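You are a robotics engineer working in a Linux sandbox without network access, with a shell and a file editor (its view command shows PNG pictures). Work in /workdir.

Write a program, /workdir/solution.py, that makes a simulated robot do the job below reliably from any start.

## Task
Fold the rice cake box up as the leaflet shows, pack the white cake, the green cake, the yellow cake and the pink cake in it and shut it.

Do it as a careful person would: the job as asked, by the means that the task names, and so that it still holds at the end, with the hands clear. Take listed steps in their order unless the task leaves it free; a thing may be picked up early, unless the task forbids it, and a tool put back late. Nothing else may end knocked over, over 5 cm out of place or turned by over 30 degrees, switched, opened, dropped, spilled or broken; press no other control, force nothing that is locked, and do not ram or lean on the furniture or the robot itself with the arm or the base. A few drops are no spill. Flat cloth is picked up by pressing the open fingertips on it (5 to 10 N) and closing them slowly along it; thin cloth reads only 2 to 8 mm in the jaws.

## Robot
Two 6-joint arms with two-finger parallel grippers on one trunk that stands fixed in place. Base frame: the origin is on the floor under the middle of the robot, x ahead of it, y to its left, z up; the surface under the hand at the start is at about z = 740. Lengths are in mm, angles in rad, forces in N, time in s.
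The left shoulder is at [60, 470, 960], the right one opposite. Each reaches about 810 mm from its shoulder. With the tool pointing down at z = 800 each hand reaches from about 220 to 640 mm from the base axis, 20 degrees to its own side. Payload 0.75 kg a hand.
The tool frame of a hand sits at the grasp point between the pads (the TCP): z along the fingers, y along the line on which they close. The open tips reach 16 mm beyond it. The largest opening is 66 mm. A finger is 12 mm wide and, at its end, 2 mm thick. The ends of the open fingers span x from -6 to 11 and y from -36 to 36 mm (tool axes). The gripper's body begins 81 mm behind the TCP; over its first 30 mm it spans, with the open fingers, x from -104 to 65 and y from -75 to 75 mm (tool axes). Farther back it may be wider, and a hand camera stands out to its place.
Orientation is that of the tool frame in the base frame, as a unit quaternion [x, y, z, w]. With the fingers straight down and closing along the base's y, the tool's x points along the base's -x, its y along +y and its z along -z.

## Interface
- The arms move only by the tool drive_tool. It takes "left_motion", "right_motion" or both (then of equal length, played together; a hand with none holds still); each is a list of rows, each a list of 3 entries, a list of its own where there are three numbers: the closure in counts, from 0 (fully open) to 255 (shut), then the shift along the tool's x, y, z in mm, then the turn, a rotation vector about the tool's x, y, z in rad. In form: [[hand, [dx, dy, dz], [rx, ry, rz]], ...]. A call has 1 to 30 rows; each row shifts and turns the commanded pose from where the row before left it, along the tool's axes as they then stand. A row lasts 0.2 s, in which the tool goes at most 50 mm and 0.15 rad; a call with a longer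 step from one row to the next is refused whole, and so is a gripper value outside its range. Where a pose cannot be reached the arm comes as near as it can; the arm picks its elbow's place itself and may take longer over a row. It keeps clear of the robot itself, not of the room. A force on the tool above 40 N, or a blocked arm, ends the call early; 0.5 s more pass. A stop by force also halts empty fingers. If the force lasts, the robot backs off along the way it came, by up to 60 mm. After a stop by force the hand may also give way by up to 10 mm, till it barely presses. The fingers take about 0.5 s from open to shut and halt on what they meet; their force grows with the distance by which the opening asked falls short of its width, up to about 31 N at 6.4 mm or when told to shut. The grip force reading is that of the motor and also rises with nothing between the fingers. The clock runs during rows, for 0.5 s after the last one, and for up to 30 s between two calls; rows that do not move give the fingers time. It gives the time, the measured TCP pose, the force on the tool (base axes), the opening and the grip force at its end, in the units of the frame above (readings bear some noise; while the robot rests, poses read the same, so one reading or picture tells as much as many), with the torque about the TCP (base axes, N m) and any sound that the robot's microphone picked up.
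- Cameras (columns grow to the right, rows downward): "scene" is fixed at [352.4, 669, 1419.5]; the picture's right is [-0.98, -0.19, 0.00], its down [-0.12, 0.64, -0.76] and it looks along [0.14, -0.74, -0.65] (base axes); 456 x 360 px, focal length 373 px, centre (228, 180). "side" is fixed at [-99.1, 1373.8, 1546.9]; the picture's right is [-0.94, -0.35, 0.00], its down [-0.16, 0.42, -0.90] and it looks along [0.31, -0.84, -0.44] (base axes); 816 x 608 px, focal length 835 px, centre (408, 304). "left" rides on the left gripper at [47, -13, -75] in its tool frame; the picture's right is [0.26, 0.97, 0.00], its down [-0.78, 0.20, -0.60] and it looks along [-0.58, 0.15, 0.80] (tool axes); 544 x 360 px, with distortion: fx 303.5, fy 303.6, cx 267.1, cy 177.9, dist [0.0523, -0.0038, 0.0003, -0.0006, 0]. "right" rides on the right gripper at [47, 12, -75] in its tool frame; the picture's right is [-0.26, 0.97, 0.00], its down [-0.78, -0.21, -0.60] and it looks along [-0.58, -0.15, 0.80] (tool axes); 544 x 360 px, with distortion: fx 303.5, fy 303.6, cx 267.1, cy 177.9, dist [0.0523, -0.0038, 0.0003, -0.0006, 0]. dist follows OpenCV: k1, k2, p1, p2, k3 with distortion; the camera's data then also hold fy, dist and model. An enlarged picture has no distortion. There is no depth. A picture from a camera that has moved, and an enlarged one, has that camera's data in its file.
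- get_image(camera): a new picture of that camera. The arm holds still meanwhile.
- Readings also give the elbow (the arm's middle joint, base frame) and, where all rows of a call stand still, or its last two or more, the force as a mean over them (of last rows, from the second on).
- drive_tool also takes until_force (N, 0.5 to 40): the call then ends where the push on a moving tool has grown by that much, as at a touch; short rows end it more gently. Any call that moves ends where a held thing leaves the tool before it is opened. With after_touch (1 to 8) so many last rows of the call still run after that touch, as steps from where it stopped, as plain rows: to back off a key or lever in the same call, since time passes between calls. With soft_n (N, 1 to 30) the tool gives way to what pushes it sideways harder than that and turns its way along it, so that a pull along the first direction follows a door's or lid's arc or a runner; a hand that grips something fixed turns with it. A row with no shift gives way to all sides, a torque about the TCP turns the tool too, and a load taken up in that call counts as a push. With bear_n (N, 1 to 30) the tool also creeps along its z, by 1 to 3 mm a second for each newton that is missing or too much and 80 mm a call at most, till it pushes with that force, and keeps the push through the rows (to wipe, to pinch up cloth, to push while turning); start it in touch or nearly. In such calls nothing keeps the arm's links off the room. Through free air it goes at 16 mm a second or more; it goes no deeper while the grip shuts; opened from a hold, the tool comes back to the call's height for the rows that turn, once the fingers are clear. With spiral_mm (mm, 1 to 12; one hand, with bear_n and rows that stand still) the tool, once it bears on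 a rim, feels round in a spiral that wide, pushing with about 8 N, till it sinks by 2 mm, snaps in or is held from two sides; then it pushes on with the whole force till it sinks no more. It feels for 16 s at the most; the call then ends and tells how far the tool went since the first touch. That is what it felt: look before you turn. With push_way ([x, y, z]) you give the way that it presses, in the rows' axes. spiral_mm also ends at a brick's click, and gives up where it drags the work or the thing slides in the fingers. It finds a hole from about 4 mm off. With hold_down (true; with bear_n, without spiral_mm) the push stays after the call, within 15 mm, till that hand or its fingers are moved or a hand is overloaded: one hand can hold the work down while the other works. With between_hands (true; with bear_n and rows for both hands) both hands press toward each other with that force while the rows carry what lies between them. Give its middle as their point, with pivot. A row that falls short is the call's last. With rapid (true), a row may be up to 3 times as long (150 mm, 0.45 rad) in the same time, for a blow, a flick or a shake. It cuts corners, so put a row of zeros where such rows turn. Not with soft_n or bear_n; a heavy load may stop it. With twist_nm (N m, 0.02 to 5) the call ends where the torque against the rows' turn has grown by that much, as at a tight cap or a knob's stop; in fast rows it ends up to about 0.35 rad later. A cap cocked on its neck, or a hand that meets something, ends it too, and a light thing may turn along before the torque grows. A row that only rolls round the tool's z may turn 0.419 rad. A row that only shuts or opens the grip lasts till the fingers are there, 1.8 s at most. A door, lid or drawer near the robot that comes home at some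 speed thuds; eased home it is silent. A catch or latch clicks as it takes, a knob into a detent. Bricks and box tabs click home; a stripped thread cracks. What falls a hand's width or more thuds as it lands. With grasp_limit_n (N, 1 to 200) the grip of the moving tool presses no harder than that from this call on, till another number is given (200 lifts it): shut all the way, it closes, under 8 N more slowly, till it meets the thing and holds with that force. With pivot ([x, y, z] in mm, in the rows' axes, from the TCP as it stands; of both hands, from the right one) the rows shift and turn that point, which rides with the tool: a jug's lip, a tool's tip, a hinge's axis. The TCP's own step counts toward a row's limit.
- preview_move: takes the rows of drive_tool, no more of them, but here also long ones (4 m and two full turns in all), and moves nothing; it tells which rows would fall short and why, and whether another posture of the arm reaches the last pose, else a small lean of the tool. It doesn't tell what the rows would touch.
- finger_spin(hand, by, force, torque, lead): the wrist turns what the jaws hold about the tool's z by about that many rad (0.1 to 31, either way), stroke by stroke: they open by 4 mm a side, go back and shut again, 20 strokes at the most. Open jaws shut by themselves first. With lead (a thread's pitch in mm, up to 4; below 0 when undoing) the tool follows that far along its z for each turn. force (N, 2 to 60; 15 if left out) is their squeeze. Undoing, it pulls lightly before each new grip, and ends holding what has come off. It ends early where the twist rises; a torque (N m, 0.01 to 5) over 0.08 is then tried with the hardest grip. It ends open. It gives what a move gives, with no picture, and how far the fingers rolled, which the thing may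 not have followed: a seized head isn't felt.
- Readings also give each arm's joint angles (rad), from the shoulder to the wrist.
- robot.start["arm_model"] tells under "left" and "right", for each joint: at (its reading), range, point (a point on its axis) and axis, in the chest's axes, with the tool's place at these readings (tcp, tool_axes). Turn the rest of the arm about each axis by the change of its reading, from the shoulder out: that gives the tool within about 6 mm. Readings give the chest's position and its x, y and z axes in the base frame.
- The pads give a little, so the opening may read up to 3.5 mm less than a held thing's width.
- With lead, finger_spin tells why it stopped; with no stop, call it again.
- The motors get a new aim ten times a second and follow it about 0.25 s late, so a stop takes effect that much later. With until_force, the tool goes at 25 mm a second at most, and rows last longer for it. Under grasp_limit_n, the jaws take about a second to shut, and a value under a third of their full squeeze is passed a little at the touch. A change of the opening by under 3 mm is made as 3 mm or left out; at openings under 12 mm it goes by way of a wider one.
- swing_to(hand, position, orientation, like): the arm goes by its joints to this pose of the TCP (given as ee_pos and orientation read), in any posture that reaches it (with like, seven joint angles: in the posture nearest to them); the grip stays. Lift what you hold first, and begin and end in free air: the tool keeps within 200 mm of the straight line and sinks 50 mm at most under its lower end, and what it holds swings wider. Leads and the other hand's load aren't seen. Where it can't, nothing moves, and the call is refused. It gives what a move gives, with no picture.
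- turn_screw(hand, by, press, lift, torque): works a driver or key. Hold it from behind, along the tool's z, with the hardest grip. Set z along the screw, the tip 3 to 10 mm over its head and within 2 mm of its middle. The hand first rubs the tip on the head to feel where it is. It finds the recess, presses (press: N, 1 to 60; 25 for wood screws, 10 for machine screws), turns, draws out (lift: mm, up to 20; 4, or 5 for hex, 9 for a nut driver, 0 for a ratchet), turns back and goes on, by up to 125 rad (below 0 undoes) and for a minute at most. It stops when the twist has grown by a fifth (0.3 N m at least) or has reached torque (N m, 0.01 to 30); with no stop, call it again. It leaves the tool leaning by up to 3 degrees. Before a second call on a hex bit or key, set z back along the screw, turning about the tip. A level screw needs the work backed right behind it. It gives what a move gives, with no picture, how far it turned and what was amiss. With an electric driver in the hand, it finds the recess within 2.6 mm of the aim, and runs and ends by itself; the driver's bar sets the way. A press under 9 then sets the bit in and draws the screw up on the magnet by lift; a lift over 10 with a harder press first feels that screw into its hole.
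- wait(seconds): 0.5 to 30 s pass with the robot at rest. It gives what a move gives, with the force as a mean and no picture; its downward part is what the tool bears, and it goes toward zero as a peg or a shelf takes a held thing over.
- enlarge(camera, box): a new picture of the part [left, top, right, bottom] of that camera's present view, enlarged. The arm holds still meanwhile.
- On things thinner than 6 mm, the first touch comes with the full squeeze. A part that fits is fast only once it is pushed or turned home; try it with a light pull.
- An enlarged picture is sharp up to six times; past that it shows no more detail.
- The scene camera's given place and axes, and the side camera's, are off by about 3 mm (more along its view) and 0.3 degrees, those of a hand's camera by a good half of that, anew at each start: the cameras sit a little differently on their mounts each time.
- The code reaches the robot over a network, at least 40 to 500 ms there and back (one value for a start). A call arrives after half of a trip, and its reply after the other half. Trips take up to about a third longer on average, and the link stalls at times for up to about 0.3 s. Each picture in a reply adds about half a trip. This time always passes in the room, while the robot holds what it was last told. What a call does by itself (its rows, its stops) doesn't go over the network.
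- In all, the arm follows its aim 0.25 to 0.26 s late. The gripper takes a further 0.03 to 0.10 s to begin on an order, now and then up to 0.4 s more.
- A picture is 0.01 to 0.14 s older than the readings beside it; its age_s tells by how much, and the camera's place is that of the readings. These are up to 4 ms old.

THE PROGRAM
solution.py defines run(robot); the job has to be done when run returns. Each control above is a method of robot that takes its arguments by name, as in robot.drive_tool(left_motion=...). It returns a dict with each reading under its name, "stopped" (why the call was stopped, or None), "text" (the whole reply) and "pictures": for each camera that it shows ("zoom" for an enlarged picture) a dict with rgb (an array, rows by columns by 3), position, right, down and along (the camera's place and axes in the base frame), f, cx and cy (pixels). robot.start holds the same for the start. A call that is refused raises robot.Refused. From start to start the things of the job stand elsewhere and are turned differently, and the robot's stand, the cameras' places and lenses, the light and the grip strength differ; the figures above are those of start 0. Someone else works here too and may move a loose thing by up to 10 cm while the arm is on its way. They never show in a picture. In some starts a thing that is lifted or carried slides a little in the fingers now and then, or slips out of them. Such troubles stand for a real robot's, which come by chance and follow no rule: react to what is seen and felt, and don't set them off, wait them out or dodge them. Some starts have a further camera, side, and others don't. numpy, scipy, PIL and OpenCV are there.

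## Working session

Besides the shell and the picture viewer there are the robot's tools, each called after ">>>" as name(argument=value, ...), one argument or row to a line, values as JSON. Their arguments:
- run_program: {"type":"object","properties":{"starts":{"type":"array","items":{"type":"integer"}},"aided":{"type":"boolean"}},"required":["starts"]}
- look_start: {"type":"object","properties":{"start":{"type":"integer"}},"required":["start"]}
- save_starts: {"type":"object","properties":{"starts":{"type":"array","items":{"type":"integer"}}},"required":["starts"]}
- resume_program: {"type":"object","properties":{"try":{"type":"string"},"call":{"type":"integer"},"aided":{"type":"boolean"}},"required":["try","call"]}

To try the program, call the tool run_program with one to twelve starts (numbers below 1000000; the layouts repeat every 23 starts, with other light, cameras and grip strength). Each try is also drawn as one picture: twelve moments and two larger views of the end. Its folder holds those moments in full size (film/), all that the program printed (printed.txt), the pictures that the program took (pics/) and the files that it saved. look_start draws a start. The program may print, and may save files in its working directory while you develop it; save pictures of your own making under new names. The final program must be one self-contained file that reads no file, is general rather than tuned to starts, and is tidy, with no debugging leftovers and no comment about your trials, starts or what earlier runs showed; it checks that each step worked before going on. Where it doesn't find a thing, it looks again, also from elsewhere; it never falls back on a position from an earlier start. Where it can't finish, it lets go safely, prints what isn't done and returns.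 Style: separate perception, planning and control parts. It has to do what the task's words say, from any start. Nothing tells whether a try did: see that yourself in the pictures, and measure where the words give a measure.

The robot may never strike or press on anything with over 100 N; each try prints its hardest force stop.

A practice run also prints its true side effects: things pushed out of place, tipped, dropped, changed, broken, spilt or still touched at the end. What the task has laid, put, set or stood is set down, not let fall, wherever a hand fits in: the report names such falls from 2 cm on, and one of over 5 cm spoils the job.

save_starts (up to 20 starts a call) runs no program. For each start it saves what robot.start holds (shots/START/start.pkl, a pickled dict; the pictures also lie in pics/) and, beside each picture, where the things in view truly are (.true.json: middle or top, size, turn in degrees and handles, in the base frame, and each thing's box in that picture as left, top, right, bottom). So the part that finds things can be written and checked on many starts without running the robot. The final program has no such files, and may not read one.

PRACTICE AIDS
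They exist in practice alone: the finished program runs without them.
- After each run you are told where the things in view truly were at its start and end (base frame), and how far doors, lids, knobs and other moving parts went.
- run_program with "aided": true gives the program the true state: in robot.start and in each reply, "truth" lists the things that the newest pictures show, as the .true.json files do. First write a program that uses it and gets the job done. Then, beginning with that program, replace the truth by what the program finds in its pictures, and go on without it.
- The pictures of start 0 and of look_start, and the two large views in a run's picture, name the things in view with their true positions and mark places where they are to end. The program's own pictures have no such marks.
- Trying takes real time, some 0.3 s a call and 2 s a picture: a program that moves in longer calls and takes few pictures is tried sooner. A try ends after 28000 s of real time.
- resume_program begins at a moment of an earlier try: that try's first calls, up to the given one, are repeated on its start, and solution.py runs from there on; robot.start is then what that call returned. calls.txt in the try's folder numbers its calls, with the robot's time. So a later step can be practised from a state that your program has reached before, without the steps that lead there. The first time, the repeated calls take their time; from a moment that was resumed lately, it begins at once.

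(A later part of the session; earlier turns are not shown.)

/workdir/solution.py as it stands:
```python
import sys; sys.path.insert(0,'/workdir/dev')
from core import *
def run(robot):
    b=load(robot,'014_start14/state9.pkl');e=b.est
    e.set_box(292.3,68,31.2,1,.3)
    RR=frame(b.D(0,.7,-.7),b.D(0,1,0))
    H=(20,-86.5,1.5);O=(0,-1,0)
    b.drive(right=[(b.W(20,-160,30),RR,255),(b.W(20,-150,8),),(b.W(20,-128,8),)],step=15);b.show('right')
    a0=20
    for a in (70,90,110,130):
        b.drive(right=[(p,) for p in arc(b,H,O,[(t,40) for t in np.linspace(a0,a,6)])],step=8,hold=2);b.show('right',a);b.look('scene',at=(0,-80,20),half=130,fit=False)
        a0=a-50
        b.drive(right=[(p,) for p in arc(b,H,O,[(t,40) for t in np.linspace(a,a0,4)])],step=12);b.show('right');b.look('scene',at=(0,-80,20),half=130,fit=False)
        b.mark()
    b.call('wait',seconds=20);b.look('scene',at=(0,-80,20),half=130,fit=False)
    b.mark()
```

View /tmp/m.png

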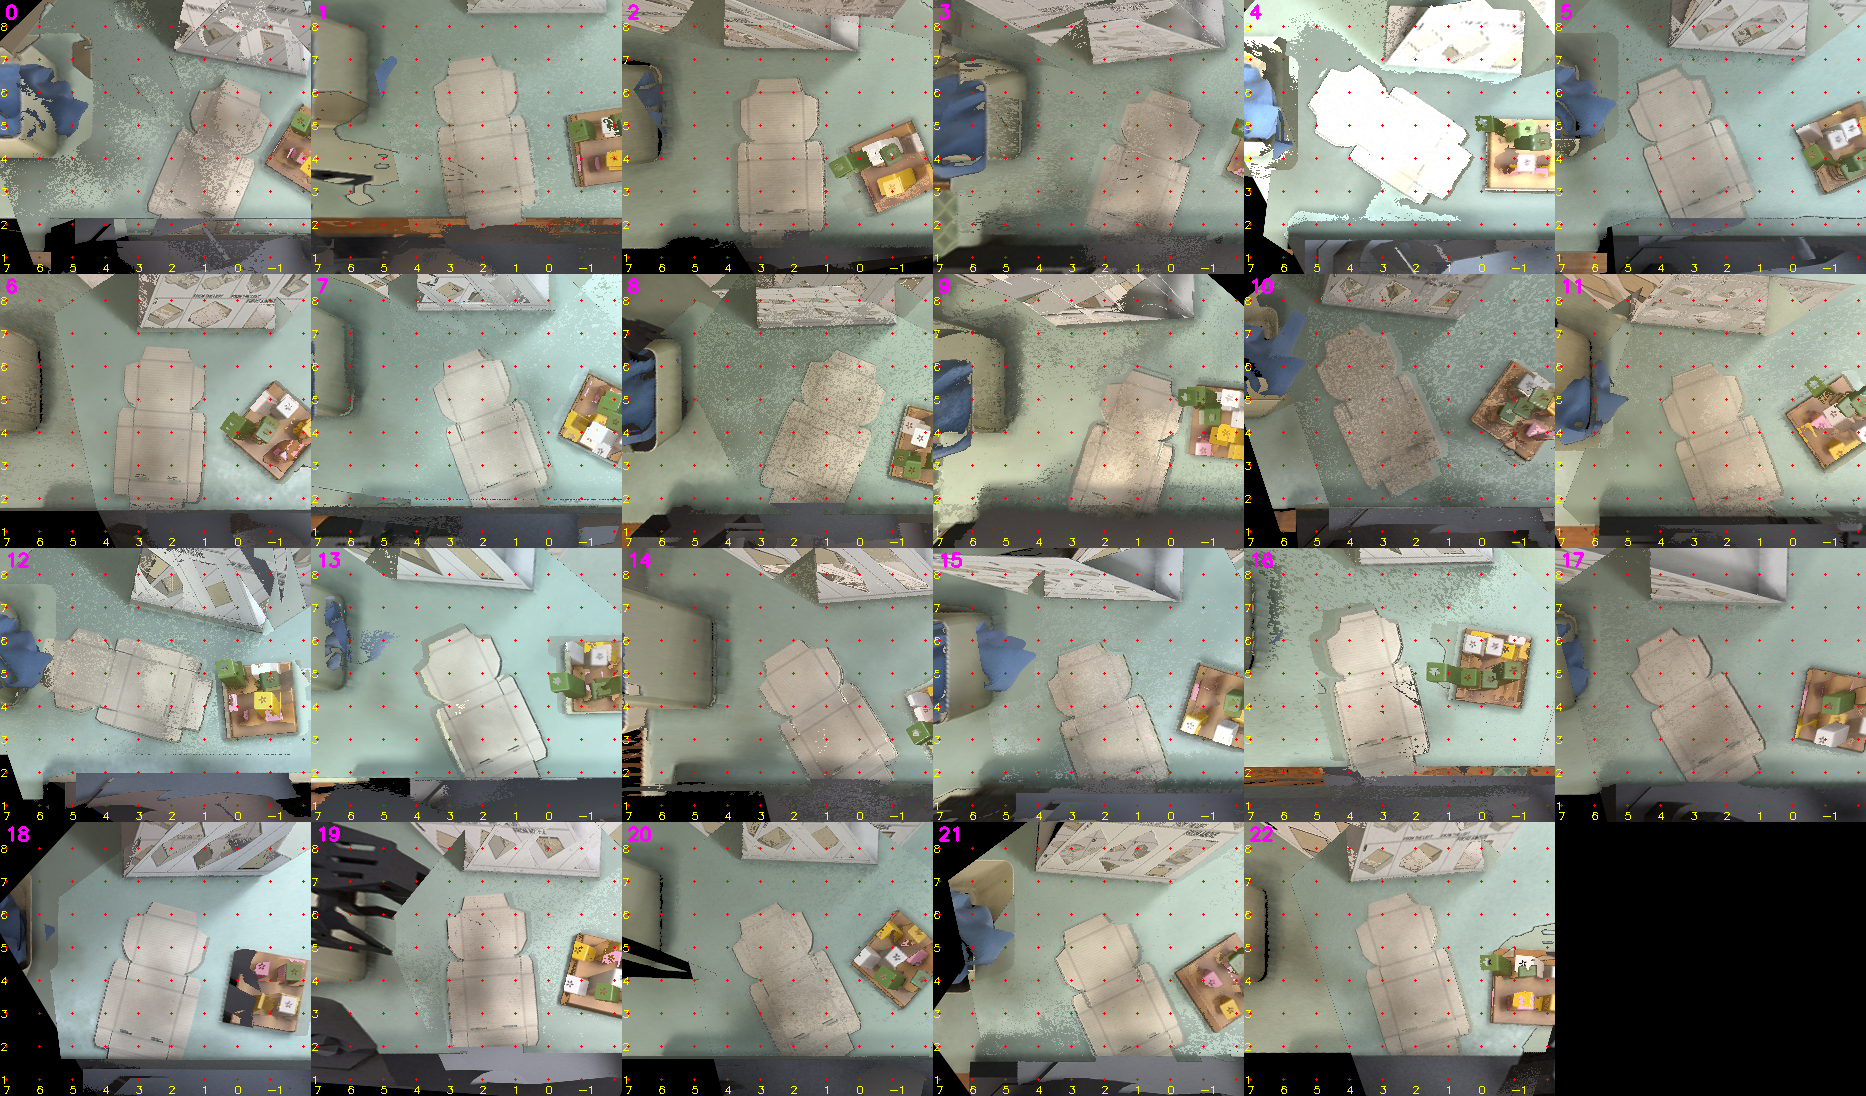

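```bash
cd /workdir; ls; wc -l dev/*.py solution.py
```

```text
dev
pics
runs
shots
solution.py
start0
   67 dev/base.py
  132 dev/boxm.py
   36 dev/cal1.py
   32 dev/cal2.py
  297 dev/core.py
   20 dev/dry.py
   23 dev/fric.py
   29 dev/kin.py
   16 dev/mont.py
   16 solution.py
  668 total
```

```bash
cd /workdir; cat dev/boxm.py
```

```text
import numpy as np, cv2
from scipy.spatial.transform import Rotation as Rot
CARD=3.0
def _mirror(half): return half+[(u,-v) for u,v in half[::-1]]
def _panels():
    P={}
    def add(name,parent,pivot,axis,poly,inner):
        P[name]=dict(parent=parent,pivot=np.array([*pivot,CARD/2]),axis=np.array([*axis,0.]),poly=np.array(poly,float),inner=set(inner))
    add('base',None,(0,0),(1,0),[(-81.8,86.5),(81.5,86.5),(81.5,-86.5),(-81.8,-86.5)],[0,1,2,3])
    add('front','base',(-81.8,0),(0,1),_mirror([(-130.8,88),(-81.8,88)]),[1,3])
    add('top','front',(-130.8,0),(0,1),_mirror([(-137.9,84.5),(-130.8,84.5)]),[1,3])
    add('inner','top',(-137.9,0),(0,1),_mirror([(-184.5,29.5),(-187.5,31.5),(-187.5,64),(-184.5,66),(-184.5,81.5),(-137.9,84.5)]),[5])
    add('back','base',(81.5,0),(0,-1),_mirror([(81.5,87),(130.7,87)]),[1,3])
    add('lid','back',(130.7,0),(0,-1),_mirror([(130.7,82.4),(283.5,82.4)]),[0,1,2,3])
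    add('flap','lid',(283.5,0),(0,-1),_mirror([(283.5,77.2),(324.3,66)]),[3])
    for s,n in((1,'L'),(-1,'R')):
        m=lambda pts:[(u,s*v) for u,v in pts]
        add('side'+n,'base',(0,s*86.5),(s,0),m([(-78.2,86.5),(-78.2,135.8),(78.2,135.8),(78.2,86.5)]),[0,2,3])
        add('fear'+n,'side'+n,(-78.2,0),(0,1),m([(-78.2,89.7),(-138.2,89.7),(-138.2,123.8),(-118,134),(-78.2,134)]),[4])
        add('bear'+n,'side'+n,(78.2,0),(0,-1),m([(78.2,89.7),(134.5,89.7),(134.5,124),(114.7,134),(78.2,134)]),[4])
        add('wing'+n,'lid',(0,s*82),(s,0),m([(137.3,82),(139,90),(144,98.5),(153,106.5),(166,115),(182,123.6),(260.5,123.6),(276.5,82)]),[7])
    return P
PANELS=_panels(); NAMES=list(PANELS); JOINTS=NAMES[1:]
TRUTH={'front':'front wall','top':'wall top','inner':'inner wall','back':'back wall','lid':'lid','flap':'lid flap','sideL':'left side','sideR':'right side','fearL':'left front ear','fearR':'right front ear','bearL':'left back ear','bearR':'right back ear','wingL':'left lid wing','wingR':'right lid wing'}
def rotv(v): return cv2.Rodrigues(np.asarray(v,float))[0]
def pose4(R,p):
    T=np.eye(4);T[:3,:3]=R;T[:3,3]=p;return T
def box_T(x,y,deg,z=740.): return pose4(rotv([0,0,np.radians(deg)]),[x,y,z])
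def tf(T,p): return np.asarray(p,float)@T[:3,:3].T+T[:3,3]
def panel_poses(T,ang):
    out={'base':T}
    for n in JOINTS:
        p=PANELS[n];R=rotv(p['axis']*np.radians(ang.get(n,0.)))
        out[n]=out[p['parent']]@pose4(R,p['pivot']-R@p['pivot'])
    return out
def chain(n):
    c=[]
    while n!='base': c.append(n);n=PANELS[n]['parent']
    return c
def inside(poly,q):
    a=poly;b=np.roll(poly,-1,0);x=q[:,0:1];y=q[:,1:2]
    dy=b[:,1]-a[:,1];dy=np.where(np.abs(dy)<1e-9,1e-9,dy)
    return (((a[:,1]>y)!=(b[:,1]>y))&(x<a[:,0]+(y-a[:,1])*(b[:,0]-a[:,0])/dy)).sum(1)%2==1
def _samples(step=5.):
    S=[]
    for k,n in enumerate(NAMES):
        poly=PANELS[n]['poly'];area=np.sum(poly[:,0]*np.roll(poly[:,1],-1)-poly[:,1]*np.roll(poly[:,0],-1))
        for i in range(len(poly)):
            if i in PANELS[n]['inner']: continue
            a,b=poly[i],poly[(i+1)%len(poly)];L=np.linalg.norm(b-a)
            if L<6: continue
            t=(b-a)/L;o=np.sign(area)*np.array([t[1],-t[0]]);m=max(1,int(L/step))
            for j in range(m): S.append([k,*(a+t*(1.5+(L-3)*(j+.5)/m)),*t,*o])
    return np.array(S)
SAMPLES=_samples()
class Cam:
    def __init__(s,pic):
        s.rgb=pic['rgb'];s.f=pic['f'];s.fy=pic.get('fy',pic['f']);s.cx=pic['cx'];s.cy=pic['cy'];s.dist=np.array(pic.get('dist',[0]*5),float)
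        R=np.column_stack([pic['right'],pic['down'],pic['along']]);u,_,vt=np.linalg.svd(R)
        s.T=pose4(u@vt,pic['position']);s.T0=s.T.copy()
    def project(s,P,T=None):
        T=s.T if T is None else T
        q=(np.asarray(P,float)-T[:3,3])@T[:3,:3];z=np.maximum(q[...,2],1e-3);x=q[...,0]/z;y=q[...,1]/z
        r2=np.minimum(x*x+y*y,4);k1,k2,p1,p2,k3=s.dist;g=1+k1*r2+k2*r2*r2
        return np.stack([s.cx-.5+s.f*(x*g+2*p1*x*y+p2*(r2+2*x*x)),s.cy-.5+s.fy*(y*g+p1*(r2+2*y*y)+2*p2*x*y)],-1),q[...,2]
def hits(poses,eye,P,own):
    """ray parameter (1 = at P) of every panel hit, inf where missed"""
    out=np.full((len(P),len(NAMES)),np.inf)
    for k,n in enumerate(NAMES):
        Ti=np.linalg.inv(poses[n]);e=tf(Ti,eye);q=tf(Ti,P);d=q-e
        t=(CARD/2-e[2])/np.where(np.abs(d[:,2])<1e-9,1e-9,d[:,2])
        ok=(t>0)&inside(PANELS[n]['poly'],e[:2]+t[:,None]*d[:,:2])&(own!=k)
        out[ok,k]=t[ok]
    return out
def outline(cam,poses):
    """silhouette samples: panel index, local point, world point, tangent, outward, on-table flag"""
    eye=cam.T[:3,3];k=SAMPLES[:,0].astype(int);Ts=np.array([poses[n] for n in NAMES])[k];R=Ts[:,:3,:3]
    loc=np.c_[SAMPLES[:,1:3],np.full(len(k),CARD/2)];P=np.einsum('nij,nj->ni',R,loc)+Ts[:,:3,3]
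    t=np.einsum('nij,nj->ni',R[:,:,:2],SAMPLES[:,3:5]);o=np.einsum('nij,nj->ni',R[:,:,:2],SAMPLES[:,5:7]);nz=R[:,:,2]
    view=eye-P;dist=np.linalg.norm(view,axis=1);view/=dist[:,None]
    up=np.sign(np.sum(view*nz,1));face=np.sum(view*o,1)>0
    dz=np.where(face,-up,up)*CARD/2;loc[:,2]+=dz;P=P+nz*dz[:,None]
    out=np.cross(t,view);out/=np.linalg.norm(out,axis=1)[:,None]+1e-9;out*=np.sign(np.sum(out*o,1))[:,None]
    H=hits(poses,eye,P+out*2.5,k);H0=hits(poses,eye,P-out*1.0,k)
    vis=(H.min(1)>1-2/dist)&(H0.min(1)>1-4/dist)
    table=~np.isfinite(H.min(1))&~np.isfinite(hits(poses,eye,P+out*6,k).min(1))
    gapb=(H.min(1)-1)*dist
    return dict(k=k,loc=loc,P=P,t=t,out=out,vis=vis,table=table,behind=gapb)
def draw(cam,poses,scale=1,img=None,col=(255,0,255)):
    im=cv2.resize(cam.rgb,None,fx=scale,fy=scale,interpolation=cv2.INTER_CUBIC) if img is None else img
    o=outline(cam,poses);px,z=cam.project(o['P'])
    for p,v,tb,zz in zip(px,o['vis'],o['table'],z):
        if v and zz>10 and np.abs(p).max()<3000: cv2.circle(im,(int((p[0]+.5)*scale),int((p[1]+.5)*scale)),1,col if tb else (0,0,255),-1)
    return im
def truth_state(things):
    T={t['name']:t for t in things};b=T['rice cake box']
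    ang={n:T['rice cake box '+t]['now'] for n,t in TRUTH.items() if 'rice cake box '+t in T}
    return b['centre'],b['yaw']+90,b['tilt'],ang
def features(rgb):
    f=cv2.GaussianBlur(rgb.astype('f4'),(0,0),.7)+12
    L=np.log(f);return np.dstack([L[...,0]-L[...,1],np.log(f.mean(2))]).astype('f4')
def fit_flat(cam,T,ang={},ranges=(40,24,12,6,4,3)):
    """camera pose from the card-on-table outline"""
    poses=panel_poses(T,ang);F=features(cam.rgb);Hh,W=F.shape[:2]
    for rg in ranges:
        o=outline(cam,poses);px,z=cam.project(o['P']);n=cam.project(o['P']+o['out'])[0]-px;tt=cam.project(o['P']+o['t'])[0]-px
        tt/=np.linalg.norm(tt,axis=1)[:,None]+1e-9;nn=np.c_[-tt[:,1],tt[:,0]];nn*=np.sign(np.sum(nn*n,1))[:,None]
        ok=o['vis']&o['table']&(z>30)&(px[:,0]>4)&(px[:,0]<W-5)&(px[:,1]>4)&(px[:,1]<Hh-5)
        P,px,nn,tt=o['P'][ok],px[ok],nn[ok],tt[ok]
        if len(P)<10: return None
        w=3 if rg>6 else 2
        s=np.arange(-rg-w,rg+w+.1,1.);prof=0
        for a in(-2,0,2):
            g=(px+tt*a)[:,None]+nn[:,None]*s[None,:,None]
            prof=prof+cv2.remap(F,g[...,0].astype('f4'),g[...,1].astype('f4'),cv2.INTER_LINEAR,borderMode=cv2.BORDER_REPLICATE)/3
        c=np.cumsum(np.pad(prof,((0,0),(1,0),(0,0))),1);m=len(s)
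        i=np.arange(w,m-w);a=(c[:,i]-c[:,i-w])/w;b=(c[:,i+w+1]-c[:,i+1])/w
        sc=(a-b)[...,0];sc=np.where((a[...,1]>3.9)&(b[...,1]>3.9),sc,0)
        sc2=sc*(1-.3*np.abs(s[i])/rg);j=sc2.argmax(1);r=np.arange(len(j));best=sc[r,j]
        j0=np.clip(j,1,len(i)-2);den=sc[r,j0-1]-2*sc[r,j0]+sc[r,j0+1];sub=np.clip(.5*(sc[r,j0-1]-sc[r,j0+1])/np.where(den<-1e-6,den,-1e9),-1,1)
        d=s[i][j]+sub;good=best>.05
        P,tgt,nn=P[good],(px+nn*d[:,None])[good],nn[good]
        if len(P)<10: return None
        for it in range(6):
            res=np.sum((cam.project(P)[0]-tgt)*nn,1);J=np.zeros((len(P),6))
            for a in range(6):
                e=np.zeros(6);e[a]=1e-3 if a>2 else .1
                J[:,a]=(np.sum((cam.project(P,cam.T@pose4(rotv(e[3:]),e[:3]))[0]-tgt)*nn,1)-res)/e[a]
            sg=max(.6,rg/4*(.8**it));wt=1/(1+(res/sg)**2)/sg**2
            D=np.linalg.inv(cam.T0)@cam.T;x0=np.r_[D[:3,3],cv2.Rodrigues(D[:3,:3])[0].ravel()];pw=1/np.array([12,12,12,.08,.08,.08])**2
            Hs=(J.T*wt)@J+np.diag(pw);e=-np.linalg.solve(Hs,(J.T*wt)@res+pw*x0);cam.T=cam.T@pose4(rotv(e[3:]),e[:3])
    return dict(n=len(P),inl=int((np.abs(res)<1.2).sum()),rms=float(np.median(np.abs(res))),cov=np.linalg.inv(Hs))
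```

```bash
cd /workdir; cat dev/core.py
```

```text
import numpy as np, cv2, pickle, time
from boxm import *
from kin import IDX
from scipy.spatial.transform import Rotation as Rot
A=lambda *x: np.array(x,float)
def unit(v): v=np.asarray(v,float); return v/np.linalg.norm(v)
def frame(z,y):
    z=unit(z); y=np.asarray(y,float); y=unit(y-z*(y@z)); return np.column_stack([np.cross(y,z),y,z])
def rot(axis,deg): return rotv(unit(axis)*np.radians(deg))
def logR(R): return Rot.from_matrix(R).as_rotvec()
def inv(T): return pose4(T[:3,:3].T,-T[:3,:3].T@T[:3,3])
def small(x): return pose4(rotv(x[3:]),x[:3])
def about(x,c): R=rotv(x[3:]); return pose4(R,c-R@c+x[:3])
def twists(R,c):
    """world twists [v at origin, w] of shifts along and turns about the axes R through c"""
    return np.vstack([np.c_[R.T,np.zeros((3,3))],np.c_[np.cross(c,R.T),R.T]])
DOWN=frame([0,0,-1],[0,1,0]);TIP=16.
LOG=open('log.txt','a')
def log(*a): print(*[np.round(x,1).tolist() if isinstance(x,np.ndarray) else (round(float(x),2) if isinstance(x,(float,np.floating)) else x) for x in a],file=LOG,flush=True)
class Kin:
    def __init__(s,m,chest):
        s.at=np.array(m['at'])[IDX];s.range=np.array(m['range'])[IDX];s.pt=np.array(m['point'])[IDX]+chest
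        s.ax=np.array(m['axis'])[IDX];s.ax/=np.linalg.norm(s.ax,axis=1)[:,None]
        u,_,vt=np.linalg.svd(np.array(m['tool_axes']).T);s.tool=pose4(u@vt,np.array(m['tcp'])+chest)
    def chain(s,q):
        R=np.eye(3);p=np.zeros(3);pts=np.empty((6,3));axs=np.empty((6,3))
        for i in range(6):
            pts[i]=R@s.pt[i]+p;axs[i]=R@s.ax[i];R=R@rotv(s.ax[i]*(q[i]-s.at[i]));p=pts[i]-R@s.pt[i]
        return pose4(R,p)@s.tool,pts,axs
    def fk(s,q): return s.chain(q)[0]
    def ik(s,T,q,n=30):
        q=np.array(q,float)
        for i in range(n):
            C,p,a=s.chain(q);e=np.r_[T[:3,3]-C[:3,3],200*cv2.Rodrigues(T[:3,:3]@C[:3,:3].T)[0].ravel()];err=np.linalg.norm(e)
            if err<.03: break
            J=np.vstack([np.cross(a,C[:3,3]-p).T,200*a.T]);dq=np.linalg.solve(J.T@J+np.eye(6)*(4+3*err),J.T@e)
            q=np.clip(q+dq*min(1,.4/np.abs(dq).max()),s.range[:,0]+.03,s.range[:,1]-.03)
        return q,err
HANDS=('left','right')
SL={'box':slice(0,6),'ang':slice(6,20),'scene':slice(20,26),'side':slice(26,32)}
for _i,_h in enumerate(HANDS):
    for _j,_k in enumerate(('off','mount','base','local')): SL[_h+_k]=slice(32+24*_i+6*_j,38+24*_i+6*_j)
LOCAL=A(1.2,1.2,1.2,.005,.005,.005)
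ANC=np.array([[j in chain(n) for j in JOINTS] for n in NAMES],float)
class Est:
    def __init__(s,kin):
        s.kin=kin;s.x=np.zeros(80);sd=np.zeros(80);s.lastq={}
        sd[SL['box']]=[30,30,.2,.001,.001,.2];sd[SL['ang']]=.002
        for c in('scene','side'): sd[SL[c]]=[3,3,4,.005,.005,.005]
        for h in HANDS:
            sd[SL[h+'off']]=[.02,.015,.02,.05,.04,.05];sd[SL[h+'mount']]=[1.3,1.3,1.3,.003,.003,.003];sd[SL[h+'base']]=[2,2,2,.004,.004,.002];sd[SL[h+'local']]=LOCAL
        s.P=np.diag(sd**2)
    def box(s):
        b=s.x[:6];return pose4(rotv([b[3],b[4],0])@rotv([0,0,b[5]]),b[:3]+[0,0,740])
    def angles(s): return dict(zip(JOINTS,np.degrees(s.x[SL['ang']])))
    def poses(s): return panel_poses(s.box(),s.angles())
    def reset(s,i,val,sd):
        s.P[i,:]=0;s.P[:,i]=0;s.P[i,i]=sd**2;s.x[i]=val
    def set_box(s,x,y,deg,sd=10,sdeg=3):
        for i,v,d in((0,x,sd),(1,y,sd),(5,np.radians(deg),np.radians(sdeg))): s.reset(i,v,d)
    def loosen(s,mm,deg):
        for i,d in((0,mm),(1,mm),(5,np.radians(deg))): s.P[i,i]+=d*d
    def set_angle(s,n,deg,sd): s.reset(6+JOINTS.index(n),np.radians(deg),np.radians(sd))
    def sd(s,n): i=6+JOINTS.index(n);return np.degrees(np.sqrt(s.P[i,i]))
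    def tool(s,h,q):
        K=s.kin[h];return about(s.x[SL[h+'base']],K.pt[1])@K.fk(q+s.x[SL[h+'off']])@small(s.x[SL[h+'local']])
    def joints(s,h,T,q):
        K=s.kin[h];off=s.x[SL[h+'off']];rg=K.range;K.range=rg+off[:,None]
        q,e=K.ik(inv(about(s.x[SL[h+'base']],K.pt[1]))@T@inv(small(s.x[SL[h+'local']])),q+off);K.range=rg;return q-off,e
    def moved(s,h,q):
        if h in s.lastq:
            rho=np.exp(-np.linalg.norm((q-s.lastq[h])*[1.5,1.5,1.5,.7,.7,.7])/.7);i=SL[h+'local']
            s.x[i]*=rho;s.P[i,:]*=rho;s.P[:,i]*=rho;s.P[i,i]+=np.diag(LOCAL**2*(1-rho**2))
        s.lastq[h]=q
    def place(s,cam):
        """sets cam.T from the state; gives the twists of the camera for every state entry"""
        W=np.zeros((80,6));h=cam.name
        if h in HANDS:
            K=s.kin[h];B=about(s.x[SL[h+'base']],K.pt[1]);T,p,a=K.chain(cam.q+s.x[SL[h+'off']]);T=B@T@small(s.x[SL[h+'local']])
            cam.tool=T;cam.T=T@inv(K.fk(cam.q))@cam.T0@small(s.x[SL[h+'mount']])
            W[SL[h+'off']]=np.c_[np.cross(p,a),a];W[SL[h+'base']]=twists(np.eye(3),K.pt[1]);W[SL[h+'local']]=twists(T[:3,:3],T[:3,3]);W[SL[h+'mount']]=twists(cam.T[:3,:3],cam.T[:3,3])
        else:
            cam.T=cam.T0@small(s.x[SL[h]]);W[SL[h]]=twists(cam.T[:3,:3],cam.T[:3,3])
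        return W
    def jacobian(s,cam,W,poses,k,P,nn):
        px=cam.project(P)[0];g=np.stack([np.sum((cam.project(P+e*.1)[0]-px)*nn,1)*10 for e in np.eye(3)],1);G=np.c_[g,np.cross(P,g)]
        W=-W;W[SL['box']]=twists(np.eye(3),poses['base'][:3,3])
        for i,n in enumerate(JOINTS):
            a=poses[n][:3,:3]@PANELS[n]['axis'];W[6+i]=np.r_[np.cross(tf(poses[n],PANELS[n]['pivot']),a),a]
        J=G@W.T;J[:,SL['ang']]*=ANC[k];return px,J
    def update(s,cams,rounds=7,maxr=45):
        x0=s.x.copy();P0=s.P.copy();P0i=np.linalg.inv(P0);Pc=P0.copy();info={}
        for cam in cams: cam.F=features(cam.rgb)
        for rd in range(rounds):
            ms=[];poses=s.poses();cap=max(2.5,maxr*.55**rd)
            for cam in cams:
                m=s.match(cam,poses,P0,cap)
                if m: ms.append((cam,m))
            if not ms: s.x=x0;return dict(n=0,inl=0,of=0)
            for it in range(4):
                Hs=P0i.copy();b=P0i@(s.x-x0);poses=s.poses();Ts=np.array([poses[n] for n in NAMES]);R=[]
                for cam,m in ms:
                    W=s.place(cam);T=Ts[m['k']];P=np.einsum('nij,nj->ni',T[:,:3,:3],m['loc'])+T[:,:3,3]
                    px,J=s.jacobian(cam,W,poses,m['k'],P,m['nn']);res=np.sum((px-m['tgt'])*m['nn'],1)
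                    sg=np.maximum(m['sg'],m['rg']/4*.75**it);wt=m['w']/(1+(res/sg)**2)**2/sg**2*.5
                    Hs+=(J.T*wt)@J;b+=(J.T*wt)@res;R.append(np.abs(res)/m['sg']);cam.match=dict(m,res=res)
                s.x=s.x-np.linalg.solve(Hs,b)
        for cam in cams: s.place(cam)
        Pn=np.linalg.inv(Hs);s.P=(Pn+Pn.T)/2;R=np.concatenate(R);d=s.x-x0
        return dict(n=len(R),inl=int((R<1.5).sum()),of=sum(m['of'] for c,m in ms),chi=float(np.sqrt(d@P0i@d)))
    def match(s,cam,poses,P0,cap):
        W=s.place(cam);o=outline(cam,poses);Hh,Wd=cam.F.shape[:2]
        px,z=cam.project(o['P']);n=cam.project(o['P']+o['out'])[0]-px;tt=cam.project(o['P']+o['t'])[0]-px;fore=np.linalg.norm(tt,axis=1)
        tt/=fore[:,None]+1e-9;nn=np.c_[-tt[:,1],tt[:,0]];nn*=np.sign(np.sum(nn*n,1))[:,None];scale=cam.f/np.maximum(z,1)
        ok=o['vis']&(o['table']|(o['behind']>8))&(z>30)&(px[:,0]>4)&(px[:,0]<Wd-5)&(px[:,1]>4)&(px[:,1]<Hh-5)&(fore>.25*scale)
        if ok.sum()<5: return None
        k,loc,P,px,nn,tt,tb,scale=[a[ok] for a in(o['k'],o['loc'],o['P'],px,nn,tt,o['table'],scale)]
        _,J=s.jacobian(cam,W,poses,k,P,nn);rg=np.clip(3*np.sqrt(np.einsum('ij,jk,ik->i',J,P0,J))+1.5,2.5,cap);R=int(np.ceil(rg.max()))
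        w=3 if cap>6 else 2;t=np.arange(-R-w,R+w+.1);prof=0
        for a in(-2,0,2):
            g=((px+tt*a)[:,None]+nn[:,None]*t[None,:,None]).astype('f4')
            prof=prof+cv2.remap(cam.F,g[...,0],g[...,1],cv2.INTER_LINEAR,borderMode=cv2.BORDER_REPLICATE)/3
        c=np.cumsum(np.pad(prof,((0,0),(1,0),(0,0))),1);i=np.arange(w,len(t)-w);a=(c[:,i]-c[:,i-w])/w;b=(c[:,i+w+1]-c[:,i+1])/w;t=t[i]
        lit=(a[...,1]>3.9)&(b[...,1]>3.9)
        sc=np.where(tb[:,None],(a-b)[...,0]/.05,np.abs(a-b)[...,1]/.08*((a[...,0]>.02)&(b[...,0]>.02)))*lit
        j=(np.minimum(sc,3+.1*sc)*(1-.35*np.abs(t)/rg[:,None])*(np.abs(t)<=rg[:,None])).argmax(1);r=np.arange(len(j))
        for _ in range(2):
            j=np.clip(j,1,len(t)-2);j=j+np.argmax(np.c_[sc[r,j-1],sc[r,j]+1e-6,sc[r,j+1]],1)-1
        j=np.clip(j,1,len(t)-2);den=sc[r,j-1]-2*sc[r,j]+sc[r,j+1]
        d=t[j]+np.clip(.5*(sc[r,j-1]-sc[r,j+1])/np.where(den<-1e-6,den,-1e9),-1,1);good=sc[r,j]>1
        seen=int(lit[:,len(t)//2].sum())
        if good.sum()<5: return None
        sg=np.hypot(.5,np.where(tb,.3,1.2)*scale)
        return dict(k=k[good],loc=loc[good],nn=nn[good],tgt=(px+nn*d[:,None])[good],rg=rg[good],sg=sg[good],w=np.where(tb,1,.5 if cap<15 else .1)[good],of=seen)
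KP=A(43,265,227,10,37,10)*1000
FRIC=A(5,11,10,4,3,6)*1e-3
class Arm:
    def __init__(s,h,bot):
        s.h=h;r=bot.r;s.cmd=pose4(Rot.from_quat(r[h+'_orientation']).as_matrix(),r[h+'_ee_pos']);s.q=np.array(r[h+'_joint angles'])[IDX]
        s.lead=np.zeros(6);s.bias=np.zeros(6);s.grip=0;s.force=np.zeros(3)
class Bot:
    def __init__(s,robot):
        s.robot=robot;s.r=robot.start;s.n=0;s.shots=[];s.truth=None
        s.kin={h:Kin(robot.start['arm_model'][h],np.array(robot.start['chest position'])) for h in HANDS}
        s.est=Est(s.kin);s.arm={h:Arm(h,s) for h in HANDS}
        s.cams={k:dict({a:b for a,b in v.items() if a!='rgb'},shape=v['rgb'].shape[:2]) for k,v in robot.start['pictures'].items()}
    def __getstate__(s): return {k:({a:b for a,b in v.items() if a!='pictures'} if k=='r' else [] if k=='shots' else v) for k,v in s.__dict__.items() if k!='robot'}
    def mark(s): pickle.dump(s,open(f'state{s.n}.pkl','wb'));log('MARK',s.n,'t',s.r['time_s'])
    def call(s,name,**k):
        r=getattr(s.robot,name)(**k);s.n+=1
        if 'left_ee_pos' in r: s.r=r
        if r.get('truth'): s.truth=r['truth']
        for line in r['text'].split('\n'):
            if 'sound' in line or 'heard' in line or 'short' in line or 'click' in line: log('   >>',s.n,line)
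        return r
    def q(s,h): return np.array(s.r[h+'_joint angles'])[IDX]
    def true(s,h):
        q=s.q(h);return s.est.tool(h,q)
    def tip(s,h): return tf(s.true(h),[0,0,TIP])
    def btip(s,h): return tf(inv(s.est.box()),s.tip(h))
    def aim(s,h):
        T=s.est.tool(h,s.arm[h].q);return tf(T,[0,0,TIP]),T[:3,:3]
    def resync(s,h):
        a=s.arm[h];g=a.grip;s.arm[h]=Arm(h,s);s.arm[h].grip=g
    def drive(s,step=30,turn=.12,hold=0,ff=1.,learn=0,fstep=2.5,**k):
        """waypoints (tip, R, grip) in the true base frame"""
        paths={h:k.pop(h) for h in HANDS if h in k};m=max(len(p) for p in paths.values());seq={h:[] for h in paths}
        cur={h:(*s.aim(h),s.arm[h].grip,getattr(s.arm[h],'force',np.zeros(3))) for h in paths}
        for i in range(m):
            tg={};n=1
            for h,pth in paths.items():
                w=tuple(pth[min(i,len(pth)-1)])+(None,None,None);p0,R0,g0,f0=cur[h];f=f0 if w[3] is None else np.zeros(3)+w[3]
                p=p0 if w[0] is None else np.array(w[0],float);R=R0 if w[1] is None else w[1];g=g0 if w[2] is None else w[2]
                rv=logR(R0.T@R);tg[h]=(p,R,g,rv,f);n=max(n,int(np.ceil(np.linalg.norm(f-f0)/fstep-1e-3)),int(np.ceil(np.linalg.norm(p-p0)/step-1e-3)),int(np.ceil(np.linalg.norm(rv)/turn-1e-3)))
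            for h in paths:
                p0,R0,g0,f0=cur[h];p,R,g,rv,f=tg[h]
                for j in range(1,n+1):
                    Rj=R0@rotv(rv*j/n);seq[h].append((pose4(Rj,p0+(p-p0)*j/n-Rj[:,2]*TIP),int(round(g0+(g-g0)*j/n)),f0+(f-f0)*j/n))
                cur[h]=(p,R,g,f)
        plan={}
        for h in paths:
            a=s.arm[h];q,lead,C=a.q,a.lead,a.cmd;plan[h]=[]
            for T,g,f in seq[h]+seq[h][-1:]*hold:
                qn,e=s.est.joints(h,T,q)
                if e>3: raise RuntimeError(f'unreachable {h} {T[:3,3].round()} {e:.0f} {np.degrees(qn).round()}')
                if np.abs(qn-q).max()>.5: log('!! joint jump',h,np.degrees(q),np.degrees(qn))
                lead=np.clip(lead+(qn-q)*3,-FRIC*ff,FRIC*ff);q=qn;N=s.kin[h].fk(q+lead-a.bias+s.yielding(h,q).T@f/KP);D=inv(C)@N
                d=D[:3,3];rv=logR(D[:3,:3]);d=d*min(1,49.5/(np.linalg.norm(d)+1e-9));rv=rv*min(1,.149/(np.linalg.norm(rv)+1e-9))
                C=C@pose4(rotv(rv),d);plan[h].append(([g,d.tolist(),rv.tolist()],q,lead,C,f))
        N=len(plan[h]);s.trace=[{h:plan[h][i][1] for h in paths} for i in range(N)]
        for a0 in range(0,N,30):
            r=s.call('drive_tool',**{h+'_motion':[p[0] for p in plan[h][a0:a0+30]] for h in paths},**k)
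            for h in paths:
                a=s.arm[h];row,a.q,a.lead,a.cmd,a.force=plan[h][min(a0+30,N)-1];a.grip=row[0]
            if r['stopped']:
                log('STOP',s.n,r['stopped'])
                for h in paths: s.resync(h)
                return r
        for h in paths:
            if learn: s.learn(h,learn)
        return r
    def yielding(s,h,q):
        T,p,a=s.kin[h].chain(q+s.est.x[SL[h+'off']]);return np.cross(a,tf(T,[0,0,TIP])-p).T
    def learn(s,h,gain):
        a=s.arm[h];M=s.kin[h].fk(s.q(h));X=s.kin[h].fk(a.q)
        a.cmd=pose4(rotv(gain*logR(M[:3,:3]@X[:3,:3].T))@a.cmd[:3,:3],a.cmd[:3,3]+gain*(M[:3,3]-X[:3,3]))
    def settle(s,hs,gain=.8):
        for h in hs:
            a=s.arm[h];e=s.q(h)-a.q;a.bias=a.bias+gain*e;a.lead=np.where(e*a.lead>0,np.where(np.abs(e)>.004,-a.lead,a.lead),a.lead)
        return s.drive(**{h:[(None,)] for h in hs})
    def swing(s,h,tip,R,q0=None):
        a=s.arm[h];q,e=s.est.joints(h,pose4(R,tip-R[:,2]*TIP),a.q if q0 is None else q0);T=s.kin[h].fk(q)
        r=s.call('swing_to',hand=h,position=T[:3,3].tolist(),orientation=Rot.from_matrix(T[:3,:3]).as_quat().tolist(),like=np.insert(q,2,0).tolist())
        s.resync(h);return r
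    def show(s,h,tag=''):
        p,R=s.aim(h);T=s.true(h);Rb=s.est.box()[:3,:3]
        log(s.n,tag,h[0],'tip',s.btip(h),'err',Rb.T@(s.tip(h)-p),'F',Rb.T@np.array(s.r.get(h+'_mean force',s.r[h+'_wrist_force'])),'gap',s.r[h+'_finger_gap'],'q',np.degrees(s.q(h)).round().astype(int).tolist())
    def picture(s,name,centre=None,half=170):
        if centre is None: pic=s.call('get_image',camera=name)['pictures'][name]
        else:
            c=s.cams[name];d=np.asarray(centre,float)-c['position'];z=d@c['along']
            x=c['cx']+c['f']*(d@c['right'])/z;y=c['cy']+c['f']*(d@c['down'])/z;H,W=c['shape'];w=min(W/2,c['f']*half/z);h=w*H/W
            x=np.clip(x,w,W-w);y=np.clip(y,h,H-h)
            pic=s.call('enlarge',camera=name,box=[int(round(v)) for v in(x-w,y-h,x+w,y+h)])['pictures']['zoom']
        return s.camera(name,pic)
    def camera(s,name,pic):
        cam=Cam(pic);cam.name=name;cam.n=s.n
        if name in HANDS: cam.q=s.q(name);s.est.moved(name,cam.q)
        return cam
    def look(s,*names,half=170,at=(0,0,20),fit=True,tag=''):
        cams=[s.picture(n,None if n in HANDS else tf(s.est.box(),at),half) for n in names]
        pickle.dump(dict(est=s.est,cams=cams,truth=s.truth),open(f'look{s.n}.pkl','wb'))
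        res=s.est.update(cams) if fit else None
        for c in cams:
            s.est.place(c);im=draw(c,s.est.poses()) if fit else c.rgb;cv2.imwrite(f'v{c.n:03d}_{c.name}.png',im[...,::-1])
        b=s.est.x;msg=[s.n,tag,names,res and {k:round(v,1) for k,v in res.items()},'box',A(b[0],b[1],np.degrees(b[5]))] if fit else [s.n,tag]
        if s.truth:
            try:
                c,yaw,tilt,ang=truth_state(s.truth['things'] if isinstance(s.truth,dict) else s.truth);e=s.est.angles()
                msg+=['TRUE',c,yaw,tilt,' '.join(f'{n}={a:.0f}'+(f'({e[n]:.0f})' if fit else '') for n,a in ang.items() if abs(a)>.6 or abs(e[n])>2)]
            except KeyError: pass
        log(*msg);return res
    def W(s,*p): return tf(s.est.box(),p)
    def D(s,*d): return s.est.box()[:3,:3]@A(*d)
def load(robot,path):
    b=pickle.load(open('/workdir/runs/'+path,'rb'));b.robot=robot;b.n=0;return b

def arc(b,hinge,out,pts):
    """points (angle, radius) round a hinge point, box frame -> world"""
    return [b.W(*(A(*hinge)+r*(np.cos(np.radians(t))*A(*out)+np.sin(np.radians(t))*A(0,0,1)))) for t,r in pts]
def hand_spheres(h,grip):
    """x,y,z,r in the tool frame"""
    g=33*(1-grip/255);S=[]
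    for s in(1,-1):
        for d,xs,r in((3,(-3,3),2.5),(12,(-5,5),4),(24,(-6,6),6.5),(38,(-8,8),8.5),(54,(-11,13),10.5),(72,(-14,2,21),11),(88,(-10,14),11)):
            for x in xs: S.append((x,s*(g+d*.078+r-(1.5 if d<20 else .5)),TIP-d,r))
        for y in(20,42,63):
            S+=[(x,s*y,z,12) for x,z in((-8,-89),(12,-89),(-12,-104),(18,-104))]
    S+=[(47,-13 if h=='left' else 13,-75,14),(33,-13 if h=='left' else 13,-85,8),(0,0,-98,24),(-8,0,-128,30),(-8,0,-155,30),(-48,0,-128,16),(0,0,-190,33)]
    S+=[(x,y,z,17) for y in(-9,9) for x,z in((-72,-108),(-90,-116),(-66,-128),(-84,-134))]
    return np.array(S,float)
def body(b,h,q,grip):
    K=b.kin[h];T,p,a=K.chain(q+b.est.x[SL[h+'off']]);S=hand_spheres(h,grip)
    fore=p[2]+(p[4]-p[2])*np.linspace(0,1,9)[:,None]
    return np.r_[tf(T,S[:,:3]),fore],np.r_[S[:,3],np.full(9,33.)]
def box_gap(P,lo,hi):
    d=np.maximum(np.maximum(lo-P,P-hi),0);return np.linalg.norm(d,axis=1)+np.minimum(np.maximum(lo-P,P-hi).max(1),0)
def gaps(b,h,q,grip,oq=None):
    P,r=body(b,h,q,grip);o='left' if h=='right' else 'right';Q,rq=body(b,o,b.arm[o].q if oq is None else oq,b.arm[o].grip)
    return dict(stand=(box_gap(P,A(-400,-600,793),A(180,600,833))-r).min(),table=(P[:,2]-740-r)[r>6].min(),arm=(np.linalg.norm(P[:,None]-Q[None],axis=2)-r[:,None]-rq[None]).min())
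def solve(b,h,tip,R):
    K=b.kin[h];T=pose4(R,tip-R[:,2]*TIP);w=tip-R[:,2]*216;d=w-K.pt[1];best=None
    q1=np.arctan2(d[1],d[0])*K.ax[0][2]
    for q6 in(-2,0,2):
        for q4 in(0,-1,1):
            q,e=b.est.joints(h,T,A(q1,.5,1.4,q4,.9,q6))
            if e<1:
                c=abs(q[3])+(q[4]<0)*1+.1*abs(q[5]-b.arm[h].q[5])
                if best is None or c<best[0]: best=(c,q)
                break
    if best is None: raise RuntimeError(f'no posture {h} {tip.round()}')
    return best[1]
def travel(b,learn=.6,lift=0,**goals):
    """joint-space move; goals: hand=(tip,R,grip)"""
    qs={h:solve(b,h,g[0],g[1]) for h,g in goals.items()};n=max(int(np.abs(qs[h]-b.arm[h].q).max()/.1)+1 for h in goals);P={}
    for h,g in goals.items():
        P[h]=[]
        for t in np.linspace(0,1,n+1)[1:]:
            T=b.est.tool(h,b.arm[h].q+(qs[h]-b.arm[h].q)*t);p=tf(T,[0,0,TIP]);p0=b.aim(h)[0]
            p[2]=max(p[2],p0[2]+(g[0][2]-p0[2])*t+lift*np.sin(np.pi*t)**.6);P[h].append((p,T[:3,:3],g[2] if len(g)>2 else None))
    return b.drive(step=45,turn=.14,learn=learn,**P)

def tip_for(b,p,R,grip,side):
    """centre of the tips when the inner edge of finger `side` (+1/-1 along tool y) is at p"""
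    return p-R[:,1]*side*33*(1-grip/255)
def polar(b,t,out,rad=0,tan=0):
    t=np.radians(t);o=A(*out);z=A(0,0,1);return b.D(*(rad*(np.cos(t)*o+np.sin(t)*z)+tan*(np.cos(t)*z-np.sin(t)*o)))
```

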